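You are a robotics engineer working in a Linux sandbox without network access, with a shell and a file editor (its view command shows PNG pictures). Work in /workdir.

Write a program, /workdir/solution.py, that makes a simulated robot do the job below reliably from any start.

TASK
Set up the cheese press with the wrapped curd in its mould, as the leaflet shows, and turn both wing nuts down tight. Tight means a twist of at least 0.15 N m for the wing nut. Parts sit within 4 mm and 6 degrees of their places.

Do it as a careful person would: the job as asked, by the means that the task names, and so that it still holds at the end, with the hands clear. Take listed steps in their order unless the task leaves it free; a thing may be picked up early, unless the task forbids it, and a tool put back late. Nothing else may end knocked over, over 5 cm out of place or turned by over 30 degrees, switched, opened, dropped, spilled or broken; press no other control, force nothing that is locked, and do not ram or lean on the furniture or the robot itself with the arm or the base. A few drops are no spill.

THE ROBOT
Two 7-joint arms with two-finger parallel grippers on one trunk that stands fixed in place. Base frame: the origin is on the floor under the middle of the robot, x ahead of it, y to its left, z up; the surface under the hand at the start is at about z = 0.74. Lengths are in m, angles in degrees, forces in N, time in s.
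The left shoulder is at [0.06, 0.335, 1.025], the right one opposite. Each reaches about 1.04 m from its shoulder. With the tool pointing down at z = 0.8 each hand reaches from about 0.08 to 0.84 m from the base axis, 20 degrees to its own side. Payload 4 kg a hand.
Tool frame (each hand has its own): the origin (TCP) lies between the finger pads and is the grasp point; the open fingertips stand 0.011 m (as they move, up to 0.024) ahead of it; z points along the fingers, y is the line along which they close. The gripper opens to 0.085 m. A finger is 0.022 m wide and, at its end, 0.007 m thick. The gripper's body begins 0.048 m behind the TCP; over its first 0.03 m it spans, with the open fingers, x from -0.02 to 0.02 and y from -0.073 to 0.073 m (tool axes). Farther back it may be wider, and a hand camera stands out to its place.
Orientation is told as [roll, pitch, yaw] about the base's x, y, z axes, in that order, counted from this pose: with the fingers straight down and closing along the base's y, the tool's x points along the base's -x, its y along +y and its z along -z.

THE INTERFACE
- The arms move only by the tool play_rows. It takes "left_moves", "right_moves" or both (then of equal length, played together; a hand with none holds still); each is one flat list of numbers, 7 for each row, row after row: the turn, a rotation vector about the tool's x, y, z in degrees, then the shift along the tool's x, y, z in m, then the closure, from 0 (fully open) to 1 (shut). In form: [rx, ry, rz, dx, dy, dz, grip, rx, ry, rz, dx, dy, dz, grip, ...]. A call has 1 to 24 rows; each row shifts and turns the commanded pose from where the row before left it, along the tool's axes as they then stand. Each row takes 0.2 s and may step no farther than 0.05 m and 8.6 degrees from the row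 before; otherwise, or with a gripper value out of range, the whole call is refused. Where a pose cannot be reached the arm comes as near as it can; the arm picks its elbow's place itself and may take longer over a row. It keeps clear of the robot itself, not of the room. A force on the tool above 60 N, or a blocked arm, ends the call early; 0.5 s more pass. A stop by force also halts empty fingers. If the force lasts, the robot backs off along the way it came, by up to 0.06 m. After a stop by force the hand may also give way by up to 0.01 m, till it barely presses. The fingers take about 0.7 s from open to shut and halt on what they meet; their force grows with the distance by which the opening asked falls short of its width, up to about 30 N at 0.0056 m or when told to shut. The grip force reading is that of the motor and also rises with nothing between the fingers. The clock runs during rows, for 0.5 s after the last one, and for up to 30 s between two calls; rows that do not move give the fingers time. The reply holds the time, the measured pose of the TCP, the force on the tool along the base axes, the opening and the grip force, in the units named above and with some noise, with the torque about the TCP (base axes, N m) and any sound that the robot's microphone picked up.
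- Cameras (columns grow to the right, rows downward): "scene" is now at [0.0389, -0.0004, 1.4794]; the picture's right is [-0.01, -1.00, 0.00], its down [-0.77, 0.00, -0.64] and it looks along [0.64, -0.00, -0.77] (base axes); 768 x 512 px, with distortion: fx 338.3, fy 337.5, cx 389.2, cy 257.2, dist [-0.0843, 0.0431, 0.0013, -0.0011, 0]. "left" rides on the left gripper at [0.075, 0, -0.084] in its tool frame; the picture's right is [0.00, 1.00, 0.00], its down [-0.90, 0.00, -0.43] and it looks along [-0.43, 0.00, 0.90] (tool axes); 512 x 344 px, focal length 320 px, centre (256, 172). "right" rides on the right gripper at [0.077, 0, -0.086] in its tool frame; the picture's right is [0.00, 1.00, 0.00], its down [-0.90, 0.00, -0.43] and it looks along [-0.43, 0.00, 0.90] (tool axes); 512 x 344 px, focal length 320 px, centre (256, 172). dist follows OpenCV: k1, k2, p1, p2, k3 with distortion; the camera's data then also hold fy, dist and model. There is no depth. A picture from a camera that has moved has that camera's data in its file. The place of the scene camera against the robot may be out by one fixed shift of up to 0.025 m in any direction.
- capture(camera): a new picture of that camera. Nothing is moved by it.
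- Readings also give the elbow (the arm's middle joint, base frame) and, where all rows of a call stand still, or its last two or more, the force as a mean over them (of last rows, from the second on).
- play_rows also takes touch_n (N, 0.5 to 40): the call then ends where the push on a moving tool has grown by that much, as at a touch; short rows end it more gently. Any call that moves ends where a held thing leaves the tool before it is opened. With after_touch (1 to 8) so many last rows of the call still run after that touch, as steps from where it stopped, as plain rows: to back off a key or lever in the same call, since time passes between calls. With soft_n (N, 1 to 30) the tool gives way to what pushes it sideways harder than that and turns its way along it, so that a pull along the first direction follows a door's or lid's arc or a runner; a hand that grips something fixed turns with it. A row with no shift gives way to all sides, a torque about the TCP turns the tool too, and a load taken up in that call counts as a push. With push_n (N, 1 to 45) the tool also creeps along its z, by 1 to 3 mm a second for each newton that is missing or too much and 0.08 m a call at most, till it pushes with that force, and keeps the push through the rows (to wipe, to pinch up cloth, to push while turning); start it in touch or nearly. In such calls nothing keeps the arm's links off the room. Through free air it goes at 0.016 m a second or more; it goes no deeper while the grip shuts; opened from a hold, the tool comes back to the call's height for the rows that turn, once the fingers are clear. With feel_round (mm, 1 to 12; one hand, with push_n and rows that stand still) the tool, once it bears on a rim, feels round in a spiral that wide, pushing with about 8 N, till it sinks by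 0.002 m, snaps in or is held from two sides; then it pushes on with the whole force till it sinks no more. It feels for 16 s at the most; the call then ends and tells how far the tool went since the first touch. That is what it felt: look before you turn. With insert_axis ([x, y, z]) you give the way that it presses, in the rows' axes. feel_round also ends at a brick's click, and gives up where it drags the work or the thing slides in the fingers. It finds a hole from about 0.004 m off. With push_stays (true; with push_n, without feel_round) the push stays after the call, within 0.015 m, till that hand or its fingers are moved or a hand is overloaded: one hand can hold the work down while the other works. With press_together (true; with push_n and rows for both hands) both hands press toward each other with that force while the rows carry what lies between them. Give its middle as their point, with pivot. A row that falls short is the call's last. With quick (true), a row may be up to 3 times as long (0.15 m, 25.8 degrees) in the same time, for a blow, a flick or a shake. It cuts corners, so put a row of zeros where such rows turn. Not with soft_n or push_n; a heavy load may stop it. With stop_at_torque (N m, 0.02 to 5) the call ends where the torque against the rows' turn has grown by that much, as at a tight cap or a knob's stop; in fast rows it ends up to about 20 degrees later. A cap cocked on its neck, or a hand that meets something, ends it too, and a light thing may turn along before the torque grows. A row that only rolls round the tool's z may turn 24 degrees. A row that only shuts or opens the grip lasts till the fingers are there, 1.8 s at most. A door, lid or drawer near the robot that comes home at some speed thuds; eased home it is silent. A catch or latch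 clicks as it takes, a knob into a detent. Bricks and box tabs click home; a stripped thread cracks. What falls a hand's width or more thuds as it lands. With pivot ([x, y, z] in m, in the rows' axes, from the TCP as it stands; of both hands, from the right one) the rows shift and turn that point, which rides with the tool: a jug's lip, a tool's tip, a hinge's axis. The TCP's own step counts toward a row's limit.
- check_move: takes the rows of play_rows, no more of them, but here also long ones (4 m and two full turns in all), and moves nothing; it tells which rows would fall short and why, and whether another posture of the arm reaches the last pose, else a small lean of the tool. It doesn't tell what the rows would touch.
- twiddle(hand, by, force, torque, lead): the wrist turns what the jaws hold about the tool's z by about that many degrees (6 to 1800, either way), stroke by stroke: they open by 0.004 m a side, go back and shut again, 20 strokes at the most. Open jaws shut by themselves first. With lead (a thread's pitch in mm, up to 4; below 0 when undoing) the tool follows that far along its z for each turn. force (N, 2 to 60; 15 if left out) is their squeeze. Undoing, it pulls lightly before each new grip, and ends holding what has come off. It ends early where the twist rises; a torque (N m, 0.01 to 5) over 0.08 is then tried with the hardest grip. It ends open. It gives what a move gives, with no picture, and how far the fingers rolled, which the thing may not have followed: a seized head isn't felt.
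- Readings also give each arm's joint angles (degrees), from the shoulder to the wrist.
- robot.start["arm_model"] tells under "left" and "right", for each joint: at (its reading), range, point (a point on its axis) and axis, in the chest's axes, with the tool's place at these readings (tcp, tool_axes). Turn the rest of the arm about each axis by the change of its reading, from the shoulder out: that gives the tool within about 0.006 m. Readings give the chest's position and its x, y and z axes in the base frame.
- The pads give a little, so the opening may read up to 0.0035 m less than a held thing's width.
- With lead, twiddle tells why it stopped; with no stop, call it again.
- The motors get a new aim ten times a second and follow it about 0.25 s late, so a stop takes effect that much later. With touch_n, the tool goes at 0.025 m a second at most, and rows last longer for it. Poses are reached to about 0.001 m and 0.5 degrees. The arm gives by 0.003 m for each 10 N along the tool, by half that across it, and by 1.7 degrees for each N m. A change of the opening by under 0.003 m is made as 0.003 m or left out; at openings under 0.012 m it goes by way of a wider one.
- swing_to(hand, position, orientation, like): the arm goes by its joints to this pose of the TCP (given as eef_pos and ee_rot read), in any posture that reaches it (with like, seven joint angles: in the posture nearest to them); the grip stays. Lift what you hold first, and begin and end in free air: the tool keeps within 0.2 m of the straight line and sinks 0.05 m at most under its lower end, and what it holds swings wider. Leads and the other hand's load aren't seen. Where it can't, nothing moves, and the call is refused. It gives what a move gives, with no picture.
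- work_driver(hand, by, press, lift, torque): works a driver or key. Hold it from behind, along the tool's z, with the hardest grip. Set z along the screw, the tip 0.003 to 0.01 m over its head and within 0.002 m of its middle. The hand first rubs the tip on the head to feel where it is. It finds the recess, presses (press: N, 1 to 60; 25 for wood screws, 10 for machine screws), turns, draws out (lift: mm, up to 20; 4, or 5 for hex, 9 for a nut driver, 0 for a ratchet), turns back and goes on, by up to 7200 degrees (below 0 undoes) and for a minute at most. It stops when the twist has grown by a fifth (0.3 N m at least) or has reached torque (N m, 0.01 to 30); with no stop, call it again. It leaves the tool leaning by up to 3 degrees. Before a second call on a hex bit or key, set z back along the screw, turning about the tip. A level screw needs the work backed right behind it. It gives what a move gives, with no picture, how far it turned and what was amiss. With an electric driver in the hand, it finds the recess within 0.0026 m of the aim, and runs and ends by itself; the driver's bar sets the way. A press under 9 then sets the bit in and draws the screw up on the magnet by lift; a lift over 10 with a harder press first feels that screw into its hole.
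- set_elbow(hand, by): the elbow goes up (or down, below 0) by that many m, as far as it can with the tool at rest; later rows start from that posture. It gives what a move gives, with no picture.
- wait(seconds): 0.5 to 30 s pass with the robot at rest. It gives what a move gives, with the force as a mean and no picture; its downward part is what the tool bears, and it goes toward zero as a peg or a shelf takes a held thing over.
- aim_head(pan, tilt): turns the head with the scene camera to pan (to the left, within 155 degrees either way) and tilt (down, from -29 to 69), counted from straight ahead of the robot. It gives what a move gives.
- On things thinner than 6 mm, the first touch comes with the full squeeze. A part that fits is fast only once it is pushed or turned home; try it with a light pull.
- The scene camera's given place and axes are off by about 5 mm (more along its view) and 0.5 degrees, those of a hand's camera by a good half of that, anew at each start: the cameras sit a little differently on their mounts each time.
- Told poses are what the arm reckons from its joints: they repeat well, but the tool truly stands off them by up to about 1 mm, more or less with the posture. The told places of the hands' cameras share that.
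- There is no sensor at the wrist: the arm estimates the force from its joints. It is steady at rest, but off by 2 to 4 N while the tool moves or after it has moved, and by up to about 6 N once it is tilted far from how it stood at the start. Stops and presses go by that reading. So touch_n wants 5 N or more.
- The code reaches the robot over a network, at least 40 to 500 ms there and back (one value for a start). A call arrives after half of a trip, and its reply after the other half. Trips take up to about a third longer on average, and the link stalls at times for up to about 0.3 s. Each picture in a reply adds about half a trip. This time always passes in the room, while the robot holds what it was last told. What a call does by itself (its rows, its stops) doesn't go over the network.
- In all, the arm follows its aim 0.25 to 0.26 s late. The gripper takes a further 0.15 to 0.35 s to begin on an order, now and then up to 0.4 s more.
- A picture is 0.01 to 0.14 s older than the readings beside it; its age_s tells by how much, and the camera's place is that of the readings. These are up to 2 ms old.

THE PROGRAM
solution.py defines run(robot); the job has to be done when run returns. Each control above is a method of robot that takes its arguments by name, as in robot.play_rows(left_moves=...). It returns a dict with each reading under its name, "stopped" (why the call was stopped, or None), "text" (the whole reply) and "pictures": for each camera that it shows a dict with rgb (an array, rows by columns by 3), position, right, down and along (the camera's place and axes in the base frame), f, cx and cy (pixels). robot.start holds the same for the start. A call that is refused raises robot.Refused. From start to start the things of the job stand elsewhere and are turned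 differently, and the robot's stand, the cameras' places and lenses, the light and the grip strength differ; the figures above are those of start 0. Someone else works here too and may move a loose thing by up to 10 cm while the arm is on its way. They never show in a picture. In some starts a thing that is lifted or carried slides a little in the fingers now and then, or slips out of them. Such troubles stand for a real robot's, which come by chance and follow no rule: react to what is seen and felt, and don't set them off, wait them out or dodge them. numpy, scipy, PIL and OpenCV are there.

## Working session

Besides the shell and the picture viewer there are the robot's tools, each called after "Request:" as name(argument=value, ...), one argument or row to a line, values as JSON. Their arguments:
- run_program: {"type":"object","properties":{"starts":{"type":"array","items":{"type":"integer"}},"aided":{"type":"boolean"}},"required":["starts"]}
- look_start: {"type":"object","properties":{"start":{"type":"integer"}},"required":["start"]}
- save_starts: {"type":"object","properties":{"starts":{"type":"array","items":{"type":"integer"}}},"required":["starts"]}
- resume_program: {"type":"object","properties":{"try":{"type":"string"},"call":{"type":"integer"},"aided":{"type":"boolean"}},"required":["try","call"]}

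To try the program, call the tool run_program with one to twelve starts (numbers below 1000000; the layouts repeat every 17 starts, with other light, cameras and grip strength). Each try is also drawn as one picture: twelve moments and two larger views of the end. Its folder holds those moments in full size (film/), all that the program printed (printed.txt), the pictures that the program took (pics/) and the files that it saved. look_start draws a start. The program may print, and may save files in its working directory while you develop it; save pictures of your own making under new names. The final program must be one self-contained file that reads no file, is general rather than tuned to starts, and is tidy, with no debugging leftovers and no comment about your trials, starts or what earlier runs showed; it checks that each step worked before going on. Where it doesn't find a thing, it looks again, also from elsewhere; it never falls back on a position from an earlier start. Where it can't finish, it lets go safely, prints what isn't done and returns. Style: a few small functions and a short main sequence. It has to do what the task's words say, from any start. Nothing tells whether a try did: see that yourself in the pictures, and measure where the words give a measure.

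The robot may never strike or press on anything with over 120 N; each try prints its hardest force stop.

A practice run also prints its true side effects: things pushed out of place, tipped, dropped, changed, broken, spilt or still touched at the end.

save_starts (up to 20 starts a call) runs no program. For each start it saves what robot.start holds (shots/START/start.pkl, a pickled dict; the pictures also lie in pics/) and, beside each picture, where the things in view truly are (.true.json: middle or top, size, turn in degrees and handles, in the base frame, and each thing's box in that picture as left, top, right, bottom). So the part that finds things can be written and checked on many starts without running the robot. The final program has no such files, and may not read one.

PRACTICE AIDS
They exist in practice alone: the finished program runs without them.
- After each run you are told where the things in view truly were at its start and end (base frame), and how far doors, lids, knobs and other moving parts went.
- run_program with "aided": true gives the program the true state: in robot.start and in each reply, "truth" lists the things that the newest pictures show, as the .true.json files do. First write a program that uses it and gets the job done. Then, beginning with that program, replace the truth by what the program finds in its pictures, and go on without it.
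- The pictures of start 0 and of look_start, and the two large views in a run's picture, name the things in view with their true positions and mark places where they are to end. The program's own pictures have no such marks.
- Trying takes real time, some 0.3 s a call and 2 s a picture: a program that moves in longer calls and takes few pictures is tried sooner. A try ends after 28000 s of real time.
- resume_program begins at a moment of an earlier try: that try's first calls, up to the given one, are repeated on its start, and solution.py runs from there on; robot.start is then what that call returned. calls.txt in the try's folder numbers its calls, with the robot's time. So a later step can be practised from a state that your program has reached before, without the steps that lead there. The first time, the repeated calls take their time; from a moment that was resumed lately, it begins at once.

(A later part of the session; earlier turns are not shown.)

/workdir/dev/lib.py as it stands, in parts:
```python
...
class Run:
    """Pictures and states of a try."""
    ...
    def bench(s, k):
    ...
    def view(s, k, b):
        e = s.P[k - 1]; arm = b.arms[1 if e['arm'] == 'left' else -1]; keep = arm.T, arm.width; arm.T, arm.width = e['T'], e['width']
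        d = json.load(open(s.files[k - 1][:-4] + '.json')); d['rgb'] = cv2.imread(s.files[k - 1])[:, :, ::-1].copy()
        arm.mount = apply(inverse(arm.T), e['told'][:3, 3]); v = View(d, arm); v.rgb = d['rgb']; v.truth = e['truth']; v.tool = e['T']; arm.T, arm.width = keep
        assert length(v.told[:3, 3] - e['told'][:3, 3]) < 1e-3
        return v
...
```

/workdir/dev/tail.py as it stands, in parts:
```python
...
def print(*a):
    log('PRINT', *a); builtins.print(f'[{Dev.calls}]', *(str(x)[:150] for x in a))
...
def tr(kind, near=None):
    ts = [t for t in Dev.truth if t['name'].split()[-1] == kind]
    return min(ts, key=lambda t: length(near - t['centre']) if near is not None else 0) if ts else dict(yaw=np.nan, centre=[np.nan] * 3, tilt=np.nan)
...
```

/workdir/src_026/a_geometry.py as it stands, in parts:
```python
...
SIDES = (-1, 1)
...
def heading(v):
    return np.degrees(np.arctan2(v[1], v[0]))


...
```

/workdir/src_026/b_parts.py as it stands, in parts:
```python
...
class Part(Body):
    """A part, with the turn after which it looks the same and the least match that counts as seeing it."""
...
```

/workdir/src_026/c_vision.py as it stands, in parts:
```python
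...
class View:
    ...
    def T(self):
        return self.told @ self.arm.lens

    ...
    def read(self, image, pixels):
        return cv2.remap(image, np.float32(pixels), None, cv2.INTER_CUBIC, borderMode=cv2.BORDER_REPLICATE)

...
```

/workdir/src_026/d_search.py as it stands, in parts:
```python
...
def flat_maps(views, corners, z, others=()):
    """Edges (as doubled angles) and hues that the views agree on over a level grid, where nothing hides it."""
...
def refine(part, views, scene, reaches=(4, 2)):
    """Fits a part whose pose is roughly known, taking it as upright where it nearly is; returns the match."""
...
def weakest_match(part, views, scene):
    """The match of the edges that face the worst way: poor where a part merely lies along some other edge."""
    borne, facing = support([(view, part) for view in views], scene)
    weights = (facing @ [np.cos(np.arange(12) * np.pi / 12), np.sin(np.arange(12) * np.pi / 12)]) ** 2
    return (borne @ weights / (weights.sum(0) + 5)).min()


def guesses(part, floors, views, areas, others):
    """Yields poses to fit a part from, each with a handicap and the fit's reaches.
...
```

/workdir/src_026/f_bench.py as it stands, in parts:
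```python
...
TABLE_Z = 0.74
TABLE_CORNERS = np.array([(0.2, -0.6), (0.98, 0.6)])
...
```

```bash
cd /workdir; awk -F'[][ ]' '$2>=640 && $2<=2000' runs/026_start83/log.txt | grep -vE "press 0|stroke|jaw|ELBOW" | cut -c1-250 | head -150
```

```text
[642 841s p103]   fit 0.65 n6 v4 base [0.4028 0.03   0.7409] tilt 0.0 yaw 87.7 ERR [0.8 1.  1.1] foot 0.9 true tilt 0 yaw -92.0
[642 841s p103]   fit 0.67 n1 v4 base [0.4029 0.0301 0.7415] tilt 0.0 yaw 87.8 ERR [0.9 1.1 1.7] foot 1.5 true tilt 0 yaw -92.0 lens right [-0.   2.3 -4.6] [-0.4  -0.28  0.28]
[642 841s p103] seated True [  0.   -0.6 124. ] bar [0.4036 0.0301 0.8654] tilt 0.0 yaw 87.8 ERR [0.6 0.1 1.4] foot 1.4 true tilt 0 yaw -92.0
[642 841s p103] ===== put_on nut real 1668 cpu 279
[657 863s p106] search 0.62 n14 0s nut [ 0.5429 -0.1916  0.7586] tilt 88.3 yaw 81.9 ERR [1.  0.7 1. ] foot 6.7 true tilt 90 yaw 81.0
[657 863s p106] plan nut 0s right
[657 863s p106] plan nut 3s right grip 1 | [ 0.5632 -0.1947  0.7741] lean 0 q [ -8.  54. -40.  89.  41.  52. -55.] | [ 0.5889 -0.0416  0.7749] lean 75 q [ -7.  93. -40.  35. -24.  93. 121.]
[662 874s p107]   fit 0.66 n1 v1 nut [ 0.5429 -0.1918  0.7586] tilt 88.3 yaw 81.9 ERR [1.  0.5 1. ] foot 6.7 true tilt 90 yaw 81.0
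[666 880s p107]     play_rows stopped in row 14 (right hand): touch
[666 880s p107] lower ends 2.7 above; z 0.7708 F [-2.6 -1.   1.5] q [ 12.  47.  -4.  90.   5.  43. -27.]
[671 885s p108]   hold 0.69 nut [ 0.5415 -0.1918  0.7712] tilt 89.6 yaw 84.0 ERR [-0.4  1.   0.3] foot 6.2 true tilt 91 yaw 84.0 [-22.    0.6  14.2] [-54.7  78.7 -57.3] w 0.0392 gf 25.1
[676 896s p108]     play_rows stopped in row 9 (right hand): touch
[677 897s p108]     play_rows stopped in row 2 (right hand): touch
[677 897s p108] lower ends 10.5 above; z 0.7787 F [-0.5 -1.9  3.4] q [-11.  98. -64.  35.  -1.  91. 113.]
[678 898s p108] put_down [ 0.5888 -0.0408  0.779 ] lean 75
[692 916s p111] search 0.70 n14 0s nut [ 0.5841 -0.031   0.7511] tilt 0.0 yaw -129.0 ERR [1.1 1.  2.3] foot 2.1 true tilt 0 yaw -129.0
[692 916s p111] plan nut 2s right grip 0 | [ 0.5841 -0.031   0.7795] lean 0 q [ 12.  62. -40.  69.  39.  63.  -3.] | [ 0.3999 -0.0479  0.9188] lean 0 q [ 13.  31. -40.  98.  23.  59.  -3.]
[698 926s p112]   fit 0.71 n1 v1 nut [ 0.5841 -0.0312  0.7511] tilt 0.0 yaw -129.0 ERR [1.1 0.8 2.3] foot 2.1 true tilt 0 yaw -129.0
[702 932s p112] lower ends -0.4 above; z 0.7791 F [-0.6 -1.1  1.6] q [ 21.  56. -17.  69.  17.  57.  11.]
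[707 938s p113]   hold 0.78 nut [ 0.5831 -0.032   0.7642] tilt 1.3 yaw -129.3 ERR [ 0.1 -0.2  0.4] foot -0.0 true tilt 0 yaw -129.0 [-0.6 -0.3 29.5] [   0.9 -179.1   -1.5] w 0.018 gf 32.0
[714 946s p114]   hold 0.72 nut [ 0.399  -0.0486  0.9184] tilt 2.0 yaw -122.6 ERR [ 0.3 -0.3 -0.4] foot 0.1 true tilt 0 yaw -122.0 [-1.2 -0.2 29.8] [ -0.8 178.4   0.9] w 0.018 gf 32.2
[714 946s p114]   fit 0.73 n7 v1 base [0.4028 0.0296 0.7415] tilt 0.0 yaw 87.8 ERR [0.8 0.6 1.7] foot 1.5 true tilt 0 yaw -92.0
[719 950s p115]   hold 0.73 nut [ 0.3992 -0.0482  0.9119] tilt 0.5 yaw -122.1 ERR [ 0.2 -0.1  0.1] foot 0.8 true tilt 1 yaw -122.0 [-1.3 -0.2 29.9] [ -0.5 178.3   0.8] w 0.018 gf 31.2
[719 950s p115]   fit 0.72 n7 v1 base [0.4028 0.0295 0.7415] tilt 0.0 yaw 87.8 ERR [0.8 0.5 1.7] foot 1.5 true tilt 0 yaw -92.0
[723 955s p115]     play_rows stopped in row 6 (right hand): touch
[724 956s p115]     play_rows stopped in row 3 (right hand): touch
[724 956s p115] lower ends 14.5 above; z 0.9329 F [0.2 0.7 0.1] q [ 22.  26. -25.  98.  13.  57.   7.]
[727 958s p116]   hold 0.72 nut [ 0.3995 -0.0492  0.9138] tilt 0.3 yaw -122.5 ERR [-0.6 -0.2 -0. ] foot 0.7 true tilt 2 yaw -122.0 [-1.5 -0.2 29.9] [ -0.7 178.2   0.4] w 0.018 gf 31.5
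[727 958s p116]   fit 0.72 n7 v1 base [0.4026 0.0295 0.7415] tilt 0.0 yaw 87.8 ERR [0.6 0.5 1.7] foot 1.5 true tilt 0 yaw -92.0
[732 963s p117]   hold 0.71 nut [ 0.3995 -0.0483  0.9119] tilt 0.3 yaw -122.5 ERR [-0.4 -0.3  0.1] foot 0.8 true tilt 2 yaw -122.0 [-1.5 -0.2 30. ] [ -0.7 178.1   0.4] w 0.018 gf 31.7
[732 963s p117]   fit 0.72 n7 v1 base [0.4026 0.0294 0.7415] tilt 0.0 yaw 87.8 ERR [0.6 0.4 1.7] foot 1.5 true tilt 0 yaw -92.0
[736 968s p117]     play_rows stopped in row 6 (right hand): touch
[737 969s p117]     play_rows stopped in row 3 (right hand): touch
[737 969s p117] lower ends 14.0 above; z 0.9325 F [-1.4  0.5  1. ] q [ 22.  26. -25.  99.  12.  56.   7.]
[740 971s p118]   hold 0.71 nut [ 0.3994 -0.0484  0.9136] tilt 0.1 yaw -122.2 ERR [-0.5 -0.4 -0.2] foot 0.6 true tilt 2 yaw -122.0 [-1.5 -0.2 30.1] [ -0.5 178.    0.5] w 0.018 gf 32.0
[740 971s p118]   fit 0.73 n7 v1 base [0.4028 0.0295 0.7415] tilt 0.0 yaw 87.8 ERR [0.8 0.5 1.7] foot 1.5 true tilt 0 yaw -92.0
[745 975s p119]   hold 0.72 nut [ 0.3996 -0.0485  0.9115] tilt 0.4 yaw -121.9 ERR [-0.4 -0.5 -0.3] foot 0.5 true tilt 2 yaw -122.0 [-1.5 -0.2 30.1] [ -0.7 177.9   0.5] w 0.018 gf 32.0
[745 975s p119]   fit 0.73 n7 v1 base [0.4028 0.0294 0.7415] tilt 0.0 yaw 87.8 ERR [0.8 0.4 1.7] foot 1.5 true tilt 0 yaw -92.0
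[749 980s p119]     play_rows stopped in row 5 (right hand): touch
[750 981s p119]     play_rows stopped in row 3 (right hand): touch
[750 981s p119] lower ends 14.2 above; z 0.9328 F [1.  0.8 0.2] q [ 22.  25. -25.  99.  12.  56.   7.]
[753 983s p120]   hold 0.71 nut [ 0.3989 -0.049   0.9139] tilt 0.0 yaw -122.0 ERR [-0.1 -1.   0.1] foot 0.9 true tilt 2 yaw -122.0 [-1.6 -0.2 30.1] [ -0.6 177.7   0.6] w 0.018 gf 32.0
[753 983s p120]   fit 0.73 n7 v1 base [0.4028 0.0292 0.7415] tilt 0.0 yaw 87.8 ERR [0.8 0.2 1.7] foot 1.5 true tilt 0 yaw -92.0
[758 988s p121]   hold 0.72 nut [ 0.3991 -0.0488  0.9114] tilt 0.0 yaw -122.5 ERR [ 0.1 -0.8 -0.4] foot 0.4 true tilt 2 yaw -122.0 [-1.5 -0.2 30.1] [ -0.5 177.7   0.7] w 0.018 gf 31.4
[758 988s p121]   fit 0.74 n7 v1 base [0.4029 0.0294 0.7415] tilt 0.0 yaw 87.8 ERR [0.9 0.4 1.7] foot 1.5 true tilt 0 yaw -92.0
[762 993s p121]     play_rows stopped in row 5 (right hand): touch
[763 994s p121]     play_rows stopped in row 3 (right hand): touch
[763 994s p121] lower ends 14.0 above; z 0.9326 F [ 2.6  0.1 -0.3] q [ 22.  25. -25.  99.  12.  56.   7.]
[764 995s p121] PRINT Mishap: the nut does not go into its place
[770 1005s p121]     play_rows stopped in row 10 (right hand): touch
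[771 1006s p121]     play_rows stopped in row 3 (right hand): touch
[771 1006s p121] lower ends 7.4 above; z 0.7789 F [0.9 1.8 1.9] q [ 19.  49.   0.  83.  -0.  48. -49.]
[772 1007s p121] put_down [ 0.5825 -0.1523  0.7789] lean 0
[800 1032s p127]   fit 0.75 n0 v6  lens right [ 0.   2.5 -4.3] [-0.33 -0.17  0.3 ]
[833 1061s p133]   fit 0.85 n0 v6  lens left [1.3 0.9 2.4] [-0.04  0.19 -0.09]
[838 1068s p133] search 0.74 n0 1s board [ 0.662  -0.034   0.7388] tilt 0.0 yaw -90.9 ERR [ 0.  -0.  -0.7] foot -1.2 true tilt 0 yaw -91.0
[838 1068s p133]   fit 0.80 n1 v12 board [ 0.6625 -0.0349  0.7386] tilt 0.0 yaw -91.0 ERR [ 0.5 -0.9 -0.9] foot -1.4 true tilt 0 yaw -91.0 lens right [-0.3  2.4 -4.3] [-0.34  0.01  0.32] lens left [1.1 1.3 2.3] [ 0.22  0.28 -0.11]
[838 1068s p133] search 0.63 n13 1s nut [ 0.5824 -0.1532  0.7484] tilt 0.0 yaw 149.6 ERR [ 0.4 -1.2 -0.4] foot -0.6 true tilt 0 yaw 150.0
[838 1068s p133] search 0.51 n14 0s nut [ 0.5152 -0.294   0.7503] tilt 93.6 yaw 10.5 ERR [ 1.5 -0.9  0.6] foot 5.5 true tilt 90 yaw 10.0
[866 1097s p137]   fit 0.63 n7 v4 base [0.4021 0.03   0.7397] tilt 0.0 yaw 87.9 ERR [ 0.1  1.  -0.1] foot -0.3 true tilt 0 yaw -92.0
[866 1097s p137]   fit 0.75 n1 v4 base [0.4022 0.03   0.7409] tilt 0.0 yaw 87.8 ERR [0.2 1.  1.1] foot 0.9 true tilt 0 yaw -92.0 lens left [1.5 0.8 2.5] [ 0.01 -0.02 -0.04]
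[887 1123s p141]   fit 0.54 n7 v4 base [0.4029 0.0294 0.7416] tilt 0.0 yaw 87.9 ERR [0.9 0.4 1.8] foot 1.6 true tilt 0 yaw -92.0
[887 1123s p141]   fit 0.66 n1 v4 base [0.4029 0.0302 0.7411] tilt 0.0 yaw 87.9 ERR [0.9 1.2 1.3] foot 1.1 true tilt 0 yaw -92.0 lens right [-0.1  2.4 -4.3] [-0.34 -0.24  0.25]
[901 1145s p144] search 0.49 n14 37s nut [ 0.5826 -0.1518  0.7505] tilt 0.0 yaw 150.3 ERR [-62.4  62.2   1.7] foot 1.5 true tilt 0 yaw 162.0
[901 1145s p144] search 0.49 n11 38s nut [ 0.5826 -0.1518  0.7505] tilt 0.0 yaw 150.3 ERR [-62.4  62.2   1.7] foot 1.5 true tilt 0 yaw 162.0
[901 1145s p144] plan nut 2s right grip 0 | [ 0.5826 -0.1518  0.7789] lean 0 q [ -2.  57. -40.  82.  40.  56. -77.] | [ 0.4    -0.0477  0.9185] lean 0 q [ 13.  32. -40.  98.  23.  59. -63.]
[907 1184s p145]   fit 0.03 n1 v1 nut [ 0.5808 -0.153   0.7505] tilt 0.0 yaw 150.3 ERR [-64.2  61.    1.7] foot 1.5 true tilt 0 yaw 162.0
[907 1184s p145] PRINT Mishap: the nut is no longer where it was
[935 1211s p151]   fit 0.74 n0 v6  lens right [ 0.1  2.5 -4.3] [-0.33 -0.23  0.29]
[965 1237s p157]   fit 0.83 n0 v6  lens left [1.3 0.9 2.4] [-0.05  0.15 -0.07]
[970 1243s p157] search 0.74 n0 1s board [ 0.6619 -0.0337  0.739 ] tilt 0.0 yaw -90.9 ERR [-0.1  0.3 -0.5] foot -1.0 true tilt 0 yaw -91.0
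[970 1243s p157]   fit 0.80 n1 v12 board [ 0.6621 -0.035   0.7388] tilt 0.0 yaw -91.0 ERR [ 0.1 -1.  -0.7] foot -1.2 true tilt 0 yaw -91.0 lens right [-0.4  2.3 -4.2] [-0.4   0.02  0.31] lens left [1.  1.3 2.3] [ 0.17  0.27 -0.1 ]
[970 1243s p157] search 0.58 n13 2s nut [ 0.6458 -0.2153  0.7491] tilt 0.0 yaw 161.5 ERR [ 0.8 -1.3  0.3] foot 0.1 true tilt 0 yaw 162.0
[970 1243s p157] search 0.51 n14 0s nut [ 0.515  -0.2939  0.7507] tilt 92.2 yaw 10.3 ERR [ 1.2 -0.9  1.2] foot 6.0 true tilt 90 yaw 10.0
[994 1271s p161]   fit 0.66 n7 v4 base [0.4021 0.0298 0.7401] tilt 0.0 yaw 87.9 ERR [0.1 0.8 0.3] foot 0.1 true tilt 0 yaw -92.0
[994 1271s p161]   fit 0.75 n1 v4 base [0.4022 0.0298 0.741 ] tilt 0.0 yaw 87.8 ERR [0.2 0.8 1.2] foot 1.0 true tilt 0 yaw -92.0 lens left [1.4 0.7 2.5] [-0.02  0.02 -0.06]
[1013 1295s p165]   fit 0.51 n7 v4 base [0.4035 0.0306 0.7418] tilt 0.0 yaw 87.9 ERR [1.5 1.6 2. ] foot 1.8 true tilt 0 yaw -92.0
[1013 1295s p165]   fit 0.66 n1 v4 base [0.4031 0.0302 0.7413] tilt 0.0 yaw 87.9 ERR [1.1 1.2 1.5] foot 1.3 true tilt 0 yaw -92.0 lens right [-0.1  2.4 -4.3] [-0.36 -0.26  0.25]
[1026 1315s p168] search 0.72 n14 0s nut [ 0.6463 -0.2141  0.7508] tilt 0.0 yaw 162.4 ERR [ 1.3 -0.1  2. ] foot 1.8 true tilt 0 yaw 162.0
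[1026 1315s p168] plan nut 1s right grip 0 | [ 0.6463 -0.2141  0.7792] lean 0 q [ -7.  61. -40.  70.  40.  62. -54.] | [ 0.4003 -0.0478  0.9187] lean 0 q [ 13.  32. -40.  97.  23.  59. -48.]
[1032 1326s p169]   fit 0.71 n1 v1 nut [ 0.6462 -0.214   0.7508] tilt 0.0 yaw 162.4 ERR [ 1.2 -0.   2. ] foot 1.8 true tilt 0 yaw 162.0
[1033 1330s p169] lower ends -0.6 above; z 0.7786 F [0.8 0.8 1.5] q [  6.  55. -10.  71.  10.  55. -36.]
[1038 1335s p170]   hold 0.72 nut [ 0.6467 -0.214   0.7655] tilt 1.0 yaw 161.9 ERR [ 0.5 -0.   1.7] foot 1.4 true tilt 1 yaw 162.0 [ 0.5 -0.2 28. ] [   0.5 -179.3   -0.4] w 0.018 gf 32.1
[1045 1344s p171]   hold 0.67 nut [ 0.4005 -0.0478  0.9185] tilt 0.7 yaw -172.1 ERR [-0.6  0.1 -0.3] foot 0.4 true tilt 0 yaw -173.0 [-0.6 -0.1 29.5] [   8.  -179.5   -0.2] w 0.018 gf 32.0
[1045 1344s p171]   fit 0.67 n7 v1 base [0.4028 0.0297 0.7413] tilt 0.0 yaw 88.0 ERR [0.8 0.7 1.5] foot 1.3 true tilt 0 yaw -92.0
[1050 1348s p172]   hold 0.67 nut [ 0.4004 -0.0481  0.9116] tilt 0.2 yaw -172.4 ERR [-0.6 -0.2 -0.2] foot -0.4 true tilt 1 yaw -173.0 [-0.7 -0.1 29.6] [   8.4 -179.4   -0.4] w 0.018 gf 32.2
[1050 1348s p172]   fit 0.66 n7 v1 base [0.4026 0.0297 0.7413] tilt 0.0 yaw 88.0 ERR [0.6 0.7 1.5] foot 1.3 true tilt 0 yaw -92.0
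[1054 1353s p172]     play_rows stopped in row 6 (right hand): touch
[1055 1354s p172]     play_rows stopped in row 2 (right hand): touch
[1055 1354s p172] lower ends 14.2 above; z 0.9321 F [ 0.8 -0.4  1.4] q [ 24.  27. -22.  96.  11.  60. -36.]
[1058 1356s p173]   hold 0.69 nut [ 0.3993 -0.0488  0.9131] tilt 0.4 yaw -172.1 ERR [-0.6  0.2 -0.7] foot 0.0 true tilt 1 yaw -172.0 [-0.9 -0.1 29.8] [   8.8 -179.7   -0.3] w 0.018 gf 31.6
[1058 1356s p173]   fit 0.66 n7 v1 base [0.4027 0.0299 0.7413] tilt 0.0 yaw 88.0 ERR [0.7 0.9 1.5] foot 1.3 true tilt 0 yaw -92.0
[1063 1361s p174]   hold 0.68 nut [ 0.4005 -0.0483  0.9111] tilt 0.4 yaw -172.3 ERR [-0.6 -0.4 -0.7] foot -0.9 true tilt 0 yaw -172.0 [-1.  -0.2 30. ] [   9.1 -179.7   -0.2] w 0.018 gf 31.8
[1063 1361s p174]   fit 0.66 n7 v1 base [0.4028 0.0296 0.7413] tilt 0.0 yaw 88.0 ERR [0.8 0.6 1.5] foot 1.3 true tilt 0 yaw -92.0
[1067 1366s p174]     play_rows stopped in row 6 (right hand): touch
[1068 1367s p174]     play_rows stopped in row 3 (right hand): touch
[1068 1367s p174] lower ends 13.7 above; z 0.9319 F [ 1.  -0.9  1.2] q [ 24.  27. -22.  96.  11.  59. -36.]
[1071 1369s p175]   hold 0.66 nut [ 0.4    -0.049   0.9133] tilt 0.9 yaw -172.6 ERR [-0.8 -0.  -1.5] foot 0.2 true tilt 2 yaw -173.0 [-1.  -0.2 29.9] [ -9.6 179.2   0.1] w 0.018 gf 32.4
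[1071 1369s p175]   fit 0.67 n7 v1 base [0.4027 0.0295 0.7413] tilt 0.0 yaw 88.0 ERR [0.7 0.5 1.5] foot 1.3 true tilt 0 yaw -92.0
[1076 1373s p176]   hold 0.66 nut [ 0.399  -0.0488  0.9111] tilt 0.2 yaw -172.8 ERR [-1.   0.2 -0.7] foot -0.9 true tilt 1 yaw -173.0 [-1.  -0.1 29.9] [ -9.8 179.2  -0. ] w 0.018 gf 32.2
[1076 1373s p176]   fit 0.66 n7 v1 base [0.4026 0.0296 0.7413] tilt 0.0 yaw 88.0 ERR [0.6 0.6 1.5] foot 1.3 true tilt 0 yaw -92.0
[1080 1378s p176]     play_rows stopped in row 6 (right hand): touch
[1081 1380s p176]     play_rows stopped in row 3 (right hand): touch
[1081 1380s p176] lower ends 13.8 above; z 0.9320 F [ 1.1 -1.7  2. ] q [ 25.  26. -22.  98.  12.  58. -37.]
[1084 1382s p177]   hold 0.66 nut [ 0.3999 -0.0499  0.9134] tilt 0.4 yaw -173.1 ERR [-1.1  0.2 -1.4] foot -0.7 true tilt 1 yaw -173.0 [-1.4 -0.1 30. ] [-10.2 178.5  -0.1] w 0.018 gf 31.5
[1084 1382s p177]   fit 0.66 n7 v1 base [0.4026 0.0297 0.7413] tilt 0.0 yaw 88.0 ERR [0.6 0.7 1.5] foot 1.3 true tilt 0 yaw -92.0
[1089 1386s p178]   hold 0.64 nut [ 0.3995 -0.0488  0.9116] tilt 0.5 yaw -172.9 ERR [-0.5  0.3 -1.2] foot -0.5 true tilt 1 yaw -173.0 [-1.4 -0.  30.1] [-10.5 178.3  -0.3] w 0.018 gf 32.0
[1089 1386s p178]   fit 0.66 n7 v1 base [0.4028 0.0295 0.7413] tilt 0.0 yaw 88.0 ERR [0.8 0.5 1.5] foot 1.3 true tilt 0 yaw -92.0
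[1093 1391s p178]     play_rows stopped in row 5 (right hand): touch
[1094 1392s p178]     play_rows stopped in row 3 (right hand): touch
[1094 1392s p178] lower ends 13.4 above; z 0.9318 F [ 0.6 -0.7  1.1] q [ 25.  25. -22.  98.  12.  57. -37.]
[1095 1393s p178] PRINT Mishap: the nut does not go into its place
[1101 1402s p178]     play_rows stopped in row 10 (right hand): touch
[1102 1403s p178]     play_rows stopped in row 3 (right hand): touch
[1102 1403s p178] lower ends 7.4 above; z 0.7787 F [ 0.7 -0.5  1.6] q [ 12.  50. -12.  83.  13.  48. -28.]
[1103 1404s p178] put_down [ 0.5824 -0.152   0.7787] lean 0
[1131 1431s p184]   fit 0.75 n0 v6  lens right [ 0.1  2.5 -4.3] [-0.32 -0.22  0.28]
[1159 1456s p190]   fit 0.85 n0 v6  lens left [1.3 0.8 2.4] [-0.04  0.19 -0.1 ]
[1163 1461s p190] search 0.74 n0 1s board [ 0.662  -0.0337  0.7387] tilt 0.0 yaw -90.8 ERR [-0.   0.3 -0.8] foot -1.3 true tilt 0 yaw -91.0
[1163 1461s p190]   fit 0.80 n1 v12 board [ 0.6624 -0.0348  0.7386] tilt 0.0 yaw -91.0 ERR [ 0.4 -0.8 -0.9] foot -1.4 true tilt 0 yaw -91.0 lens right [-0.4  2.4 -4.3] [-0.35  0.01  0.29] lens left [1.1 1.2 2.3] [ 0.21  0.27 -0.12]
[1163 1461s p190] search 0.64 n13 0s nut [ 0.5822 -0.153   0.7487] tilt 0.0 yaw 172.6 ERR [ 0.2 -1.  -0.1] foot -0.3 true tilt 0 yaw 173.0
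[1163 1461s p190] search 0.51 n14 0s nut [ 0.5151 -0.2939  0.7504] tilt 93.0 yaw 10.7 ERR [ 1.4 -0.8  0.8] foot 5.5 true tilt 90 yaw 10.0
[1188 1489s p194]   fit 0.65 n7 v4 base [0.402  0.0299 0.7399] tilt 0.0 yaw 88.0 ERR [-0.   0.9  0.1] foot -0.1 true tilt 0 yaw -92.0
[1188 1489s p194]   fit 0.74 n1 v4 base [0.4021 0.0298 0.7409] tilt 0.0 yaw 87.8 ERR [0.1 0.8 1.1] foot 0.9 true tilt 0 yaw -92.0 lens left [1.5 0.8 2.5] [ 0.02 -0.   -0.07]
[1190 1501s p194] UNFOLD left [-32.8, 26.1, -38.8, 76.1, 16.0, 83.1, 85.0]
[1214 1526s p198]   fit 0.54 n7 v4 base [0.4033 0.0309 0.7415] tilt 0.0 yaw 87.9 ERR [1.3 1.9 1.7] foot 1.5 true tilt 0 yaw -92.0
[1214 1526s p198]   fit 0.65 n1 v4 base [0.4027 0.0304 0.7409] tilt 0.0 yaw 87.7 ERR [0.7 1.4 1.1] foot 0.9 true tilt 0 yaw -92.0 lens right [ 0.1  2.5 -4.4] [-0.27 -0.36  0.28]
[1228 1547s p201] search 0.70 n14 0s nut [ 0.5826 -0.1519  0.7505] tilt 0.0 yaw 172.7 ERR [0.6 0.1 1.7] foot 1.5 true tilt 0 yaw 173.0
[1228 1547s p201] plan nut 1s right grip 0 | [ 0.5826 -0.1519  0.7789] lean 0 q [ -2.  57. -40.  82.  40.  56. 125.] | [ 0.3996 -0.0476  0.9183] lean 0 q [ 13.  32. -40.  98.  23.  59.  27.]
[1233 1553s p202]   fit 0.74 n1 v1 nut [ 0.5829 -0.1517  0.7505] tilt 0.0 yaw 172.7 ERR [0.9 0.3 1.7] foot 1.5 true tilt 0 yaw 173.0
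[1237 1559s p202] lower ends -0.7 above; z 0.7782 F [1.4 0.3 1.4] q [ -8.  63. -55.  82.  54.  64. 116.]
[1242 1564s p203]   hold 0.72 nut [ 0.5826 -0.1521  0.7655] tilt 0.1 yaw 172.7 ERR [ 0.6 -0.1  0.7] foot 1.5 true tilt 0 yaw 173.0 [-0.   0.  27.7] [-179.8    0.2    0.2] w 0.018 gf 31.5
[1244 1568s p203]     play_rows stopped in row 5 (right hand): the held thing left the tool
[1244 1568s p203] PRINT Mishap: stopped in row 5 (right hand): the held thing left the tool; the commanded pose is now the measured one
[1273 1598s p209]   fit 0.74 n0 v6  lens right [ 0.1  2.4 -4.4] [-0.32 -0.22  0.3 ]
[1303 1624s p215]   fit 0.84 n0 v6  lens left [1.3 0.8 2.4] [-0.05  0.16 -0.1 ]
[1309 1631s p215] search 0.73 n0 1s board [ 0.662  -0.0338  0.7391] tilt 0.0 yaw -90.8 ERR [ 0.   0.2 -0.4] foot -0.9 true tilt 0 yaw -91.0
[1309 1631s p215]   fit 0.80 n1 v12 board [ 0.6624 -0.035   0.7386] tilt 0.0 yaw -91.0 ERR [ 0.4 -1.  -0.9] foot -1.4 true tilt 0 yaw -91.0 lens right [-0.4  2.4 -4.4] [-0.34  0.03  0.31] lens left [1.1 1.3 2.3] [ 0.23  0.25 -0.12]
[1309 1631s p215] search 0.61 n13 1s nut [ 0.5952 -0.1063  0.7564] tilt 89.7 yaw -25.3 ERR [ 0.4 -0.4 -1.5] foot 4.4 true tilt 90 yaw 155.0
[1309 1631s p215] search 0.51 n14 0s nut [ 0.515  -0.2939  0.7498] tilt 92.6 yaw 9.9 ERR [ 1.2 -0.9  0.3] foot 5.1 true tilt 90 yaw 10.0
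[1335 1659s p219]   fit 0.68 n7 v4 base [0.4019 0.0301 0.7399] tilt 0.0 yaw 87.8 ERR [-0.1  1.1  0.1] foot -0.1 true tilt 0 yaw -92.0
[1335 1659s p219]   fit 0.76 n1 v4 base [0.4022 0.0299 0.7412] tilt 0.0 yaw 87.8 ERR [0.2 0.9 1.4] foot 1.2 true tilt 0 yaw -92.0 lens left [1.4 0.7 2.5] [-0.03  0.02 -0.03]
[1356 1685s p223]   fit 0.48 n7 v4 base [0.4031 0.0286 0.741 ] tilt 0.0 yaw 87.9 ERR [ 1.1 -0.4  1.2] foot 1.0 true tilt 0 yaw -92.0
[1356 1685s p223]   fit 0.66 n1 v4 base [0.403  0.0302 0.7414] tilt 0.0 yaw 87.9 ERR [1.  1.2 1.6] foot 1.4 true tilt 0 yaw -92.0 lens right [-0.   2.2 -4.4] [-0.44 -0.3   0.24]
[1370 1705s p226] search 0.69 n14 0s nut [ 0.5959 -0.1051  0.7598] tilt 90.5 yaw -25.3 ERR [1.1 0.7 1.7] foot 7.7 true tilt 90 yaw 155.0
[1370 1705s p226] plan nut 0s right
[1370 1705s p226] plan nut 2s right grip 1 | [ 0.5871 -0.1237  0.7744] lean 0 q [  1.  58. -40.  79.  40.  58.  15.] | [ 0.5889 -0.1568  0.7728] lean 0 q [ -3.  58. -40.  81.  41.  56. 103.]
[1375 1714s p227]   fit 0.61 n1 v1 nut [ 0.5956 -0.1048  0.7598] tilt 90.5 yaw -25.3 ERR [0.7 1.1 1.7] foot 7.7 true tilt 90 yaw 155.0
[1377 1718s p227] lower ends 2.3 above; z 0.7707 F [ 2.4 -1.6  3. ] q [  2.  58. -39.  79.  40.  57.  16.]
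[1382 1724s p228]   hold 0.71 nut [ 0.5962 -0.1055  0.7711] tilt 91.0 yaw -25.6 ERR [1.3 1.4 1.9] foot 6.8 true tilt 90 yaw 154.0 [20.2  0.2 13. ] [-54.5 -76.6  56.4] w 0.0392 gf 28.0
```

```bash
cd /workdir; export OMP_NUM_THREADS=1 OPENBLAS_NUM_THREADS=1; sed -n 60,100p dev/lib.py; grep -h "board" runs/026_*/log.txt | grep search | cut -c1-100 | awk '{print $5,$6,$7}' | sort | uniq -c
```

```text
        s.files = [f for f in sorted(glob.glob(s.dir + '/pics/*.png'), key=lambda f: int(os.path.basename(f).split('_')[0])) if not os.path.basename(f).startswith('000')]
    def bench(s, k):
        b = Bench(types.SimpleNamespace(start=with_pics(s.D['start']), Refused=KeyError)); S = s.P[k - 1]['state']
        for p, T in zip(b.scene, S['poses']): p.T = T if p is not b.scene[1] else p.T
        for sd, a in b.arms.items(): a.mount = S.get('mount', {}).get(sd, np.array([0.076, 0, -0.085]))
        b.arms[1].wall = S.get('wall', 0.54)
        for p, o in zip(b.parts, S['offsets']): p.offset = o
        for sd, a in b.arms.items(): a.lens, a.opening, a.wood = S['lens'][sd], S['opening'][sd], S.get('wood', {}).get(sd, a.wood)
        b.press, b.arm = [b.parts[i] for i in S['press']], b.arms[S['side']]; b.arm.T = s.P[k - 1]['T']; b.arm.width = s.P[k - 1]['width']
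        return b
    def view(s, k, b):
        e = s.P[k - 1]; arm = b.arms[1 if e['arm'] == 'left' else -1]; keep = arm.T, arm.width; arm.T, arm.width = e['T'], e['width']
        d = json.load(open(s.files[k - 1][:-4] + '.json')); d['rgb'] = cv2.imread(s.files[k - 1])[:, :, ::-1].copy()
        arm.mount = apply(inverse(arm.T), e['told'][:3, 3]); v = View(d, arm); v.rgb = d['rgb']; v.truth = e['truth']; v.tool = e['T']; arm.T, arm.width = keep
        assert length(v.told[:3, 3] - e['told'][:3, 3]) < 1e-3
        return v
    def truth(s, k, part):
        return min([t for t in s.P[k - 1]['truth'] if t['name'].split()[-1] == part.kind], key=lambda t: length(part.centre - t['centre']))
from scipy.spatial import cKDTree
OFFS = np.arange(-8, 9, dtype=np.float32) / 2
def measure(view, body, others=(), width=1.0):
    P, rate, mark = view.edge_marks(body, others, OFFS)
    pull = mark * np.exp(-0.5 * (OFFS / width) ** 2)
    return P, rate, pull.sum(1) / (pull.sum(1) + 0.3), pull @ OFFS / (pull.sum(1) + 1e-9)
def param_rates(view, build, p, T, step, P, rate):
    J = []
    for k in range(len(p)):
        q = np.array(p, float); q[k] += 1e-3
        E = Body(build(q), step, T).edges(view.T[:3, 3])[0]
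        d, i = cKDTree(E).query(P); J.append(np.where(d < 2e-5, ((E[i] - P) * rate).sum(1) / 1e-3, 0))
    return np.transpose(J)
def schur(Jg, Jl, w, r):
    A = Jl.T * w @ Jl + np.eye(Jl.shape[1]); B = Jl.T * w @ Jg
    return Jg.T * w @ Jg - B.T @ np.linalg.solve(A, B), Jg.T @ (w * r) - B.T @ np.linalg.solve(A, Jl.T @ (w * r))
def refit_dims(build, p, groups, step=1, rounds=(2, 1.5, 1.2, 1, 1, 0.8, 0.8, 0.8)):
    p = np.array(p, float); M = freedom(1.5, 3)
    for width in rounds:
        H, g, qs = np.eye(len(p)) * 2, np.zeros(len(p)), []
        for G in groups:
            body = Body(build(p), step, G['T']); qs.append(fit([body], G['views'], freedom(0.7, 2))); G['T'] = body.T
            Jg, Jl, W, Rr = [], [], [], []
      1 0.35 n0 32s
      1 0.35 n0 40s
      1 0.35 n0 43s
      1 0.35 n0 45s
      2 0.35 n0 48s
      1 0.35 n0 53s
      1 0.35 n0 55s
      1 0.38 n0 56s
      1 0.41 n0 54s
      2 0.41 n0 55s
      1 0.42 n0 56s
      1 0.44 n0 55s
      1 0.45 n0 24s
      1 0.47 n0 23s
      1 0.47 n0 24s
      1 0.51 n0 24s
      1 0.52 n0 1s
      1 0.58 n0 24s
      1 0.73 n0 1s
      3 0.74 n0 1s
      1 0.76 n0 0s
      1 0.76 n0 1s
      1 0.78 n0 1s
```

View /workdir/runs/026_start77/film.png

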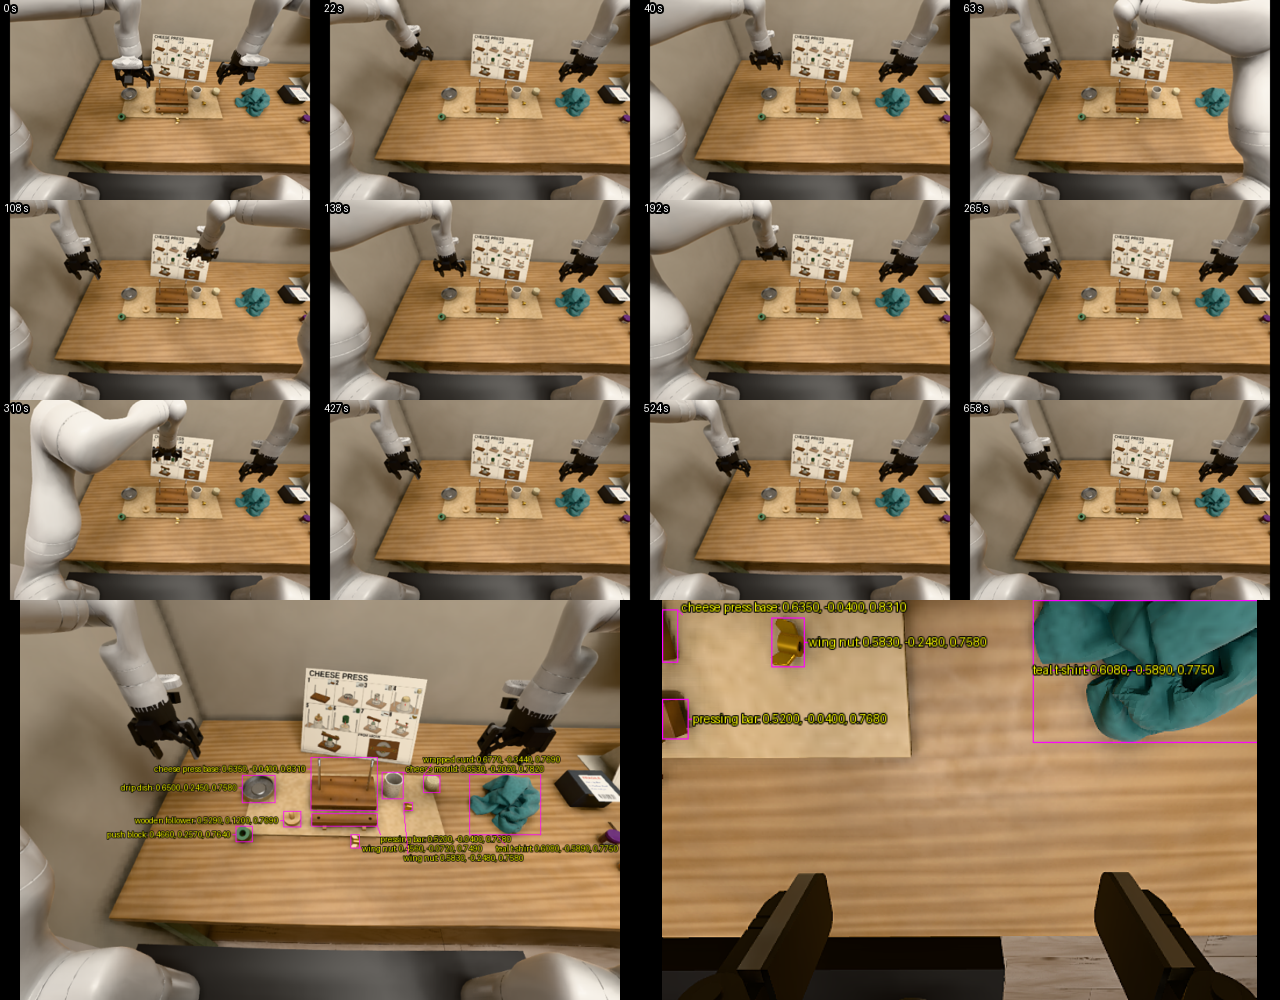

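```bash
cd /workdir; export OMP_NUM_THREADS=1 OPENBLAS_NUM_THREADS=1; cat > dev/t39.py <<'EOF'
exec(open('/workdir/dev/lib.py').read())
for name in sys.argv[1:]:
    r=Run(name); b=r.bench(13); views=[r.view(k,b) for k in range(1,13)]
    part=Part('board'); tr=[t for e in r.P[:12] for t in e['truth'] if t['name'].endswith('board')][0]
    print(name, tr['centre'], tr['yaw'], {s:a.wood for s,a in b.arms.items()})
    for n,(part.T,h,reaches) in enumerate(guesses(part,[TABLE_Z],views,[TABLE_CORNERS],[])):
        if len(reaches)>2: break
        g=part.centre, heading(part.T[:,0]); q=refine(part,views,[],reaches)
        print('  ',g[0],round(g[1]),f'h {h:.2f} q {q:.2f} weak {weakest_match(part,views,[]):.2f}',part.centre, round(heading(part.T[:,0]),1))
    _,hues=flat_maps(views, np.array(tr['centre'][:2])+np.outer(SIDES,(.12,.3)), .749)
    print('   hue', np.percentile(hues.reshape(-1,2),[25,50,75],axis=0).ravel())
EOF
python dev/t39.py 026_start77 026_start70 026_start71 026_start83 026_start84 026_start79
```

```text
026_start77 [0.605, -0.04, 0.749] -90.0 {-1: array([0.2454, 0.3774], dtype=float32), 1: array([0.2679, 0.3737], dtype=float32)}
   [0.     0.     0.0095] 0 h 0.00 q 0.05 weak 0.05 [-0.0031  0.005   0.0089] 0.3
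   [ 0.6035 -0.0405  0.7495] 89 h 0.00 q 0.59 weak 0.28 [ 0.6041 -0.0399  0.7478] 90.0
   [ 0.6035 -0.117   0.7495] 89 h 0.00 q 0.49 weak 0.08 [ 0.604  -0.117   0.7476] 90.0
   [ 0.6035 -0.0885  0.7495] 89 h 0.00 q 0.48 weak 0.05 [ 0.604  -0.085   0.7475] 90.0
   [ 0.6035 -0.1605  0.7495] 89 h 0.00 q 0.45 weak 0.05 [ 0.6039 -0.1611  0.7474] 90.0
   [ 0.605  -0.012   0.7495] 89 h 0.00 q 0.47 weak 0.06 [ 0.6039 -0.0079  0.7473] 90.0
   hue [-0.0895 -0.0931 -0.0722 -0.0554  0.03    0.0133]
026_start70 [0.61, -0.003, 0.749] -93.0 {-1: array([0.2457, 0.3618], dtype=float32), 1: array([0.2065, 0.3376], dtype=float32)}
   [0.     0.     0.0095] 0 h 0.00 q 0.06 weak 0.01 [-0.0172  0.0048  0.0067] -0.5
   [ 0.6095 -0.003   0.7495] 87 h 0.00 q 0.57 weak 0.46 [ 0.609  -0.0032  0.7475] 86.9
   [ 0.674  -0.0075  0.7495] 87 h 0.00 q 0.38 weak 0.37 [ 0.6747 -0.0064  0.7465] 87.5
   [0.611  0.0285 0.7495] 87 h 0.00 q 0.39 weak 0.05 [0.6106 0.0313 0.7467] 86.9
   [ 0.6065 -0.0525  0.7495] 87 h 0.00 q 0.39 weak 0.05 [ 0.6061 -0.0526  0.7467] 86.9
   [0.6125 0.057  0.7495] 87 h 0.00 q 0.38 weak 0.06 [0.6122 0.0615 0.7468] 86.9
   hue [-0.0868 -0.0912 -0.0759 -0.0677 -0.0453 -0.0053]
026_start71 [0.6, 0.004, 0.749] -90.0 {-1: array([0.2513, 0.3115], dtype=float32), 1: array([0.249 , 0.3119], dtype=float32)}
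   [0.     0.     0.0095] 0 h 0.00 q 0.11 weak 0.01 [0.0112 0.0022 0.0119] 1.0
   [0.5975 0.0045 0.7495] 91 h 0.00 q 0.56 weak 0.40 [0.5984 0.0049 0.7475] 90.1
   [ 0.599  -0.111   0.7495] 91 h 0.00 q 0.41 weak 0.07 [ 0.5985 -0.1189  0.7469] 90.1
   [ 0.599  -0.045   0.7495] 91 h 0.00 q 0.41 weak 0.05 [ 0.5983 -0.0475  0.7467] 90.1
   [ 0.599  -0.177   0.7495] 91 h 0.00 q 0.38 weak 0.08 [ 0.5986 -0.1734  0.7469] 90.1
   [0.5975 0.0345 0.7495] 91 h 0.00 q 0.42 weak 0.06 [0.5981 0.0358 0.7467] 90.1
   hue [-0.0901 -0.0804 -0.0771 -0.0562  0.0286 -0.0061]
026_start83 [0.662, -0.034, 0.749] -91.0 {-1: array([0.1568, 0.2402], dtype=float32), 1: array([0.2102, 0.2684], dtype=float32)}
   [0.     0.     0.0095] 0 h 0.00 q 0.06 weak 0.00 [ 0.0036 -0.0042  0.0078] 0.3
   [ 0.6635 -0.0345  0.7495] 89 h 0.00 q 0.57 weak 0.47 [ 0.6625 -0.0351  0.7482] 89.0
   [ 0.6635 -0.0045  0.7495] 89 h 0.00 q 0.39 weak 0.06 [ 0.6629 -0.0038  0.7471] 89.0
   [0.6635 0.009  0.7495] 89 h 0.00 q 0.39 weak 0.04 [0.6631 0.0072 0.7471] 89.0
   [ 0.662  -0.075   0.7495] 89 h 0.00 q 0.40 weak 0.03 [ 0.6616 -0.0753  0.7471] 89.0
   [ 0.6605 -0.156   0.7495] 89 h 0.00 q 0.37 weak 0.05 [ 0.6603 -0.1571  0.7472] 89.0
   hue [-0.0739 -0.0608 -0.0598 -0.0335  0.0171  0.0264]
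026_start84 [0.655, 0.01, 0.749] -90.0 {-1: array([0.2243, 0.3019], dtype=float32), 1: array([0.1762, 0.2839], dtype=float32)}
   [0.     0.     0.0095] 0 h 0.00 q 0.13 weak 0.00 [0.0182 0.0001 0.0114] -0.1
   [0.6545 0.0105 0.7495] 89 h 0.00 q 0.63 weak 0.41 [0.6546 0.0101 0.7474] 90.0
   [ 0.6545 -0.045   0.7495] 89 h 0.00 q 0.49 weak 0.05 [ 0.6545 -0.0456  0.7469] 90.0
   [ 0.6545 -0.072   0.7495] 89 h 0.00 q 0.47 weak 0.04 [ 0.6545 -0.0744  0.7469] 90.0
   [ 0.6545 -0.108   0.7495] 89 h 0.00 q 0.45 weak 0.04 [ 0.6545 -0.1083  0.7469] 90.0
   [ 0.653  -0.186   0.7495] 89 h 0.00 q 0.45 weak 0.13 [ 0.6545 -0.1879  0.7471] 90.0
   hue [-0.0763 -0.0621 -0.0583 -0.029   0.0453  0.0379]
026_start79 [0.655, -0.04, 0.749] -90.0 {-1: array([0.2309, 0.2775], dtype=float32), 1: array([0.1861, 0.2572], dtype=float32)}
   [0.     0.     0.0095] 0 h 0.00 q 0.14 weak 0.02 [ 0.0132 -0.0011  0.0086] 0.1
   [ 0.6545 -0.0405  0.7495] 89 h 0.00 q 0.58 weak 0.36 [ 0.6542 -0.0407  0.747 ] 89.9
   [ 0.725  -0.039   0.7495] 92 h 0.00 q 0.33 weak 0.22 [ 0.7231 -0.0389  0.7562] 91.7
   [0.6545 0.015  0.7495] 89 h 0.00 q 0.42 weak 0.04 [0.6543 0.0199 0.7466] 89.9
   [ 0.6245 -0.0405  0.7495] 89 h 0.00 q 0.24 weak 0.18 [ 0.6273 -0.0408  0.7479] 90.5
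   [ 0.653  -0.1575  0.7495] 89 h 0.00 q 0.40 weak 0.05 [ 0.6541 -0.162   0.7467] 90.0
   hue [-0.0713 -0.0574 -0.0551 -0.0282  0.036   0.013 ]
```

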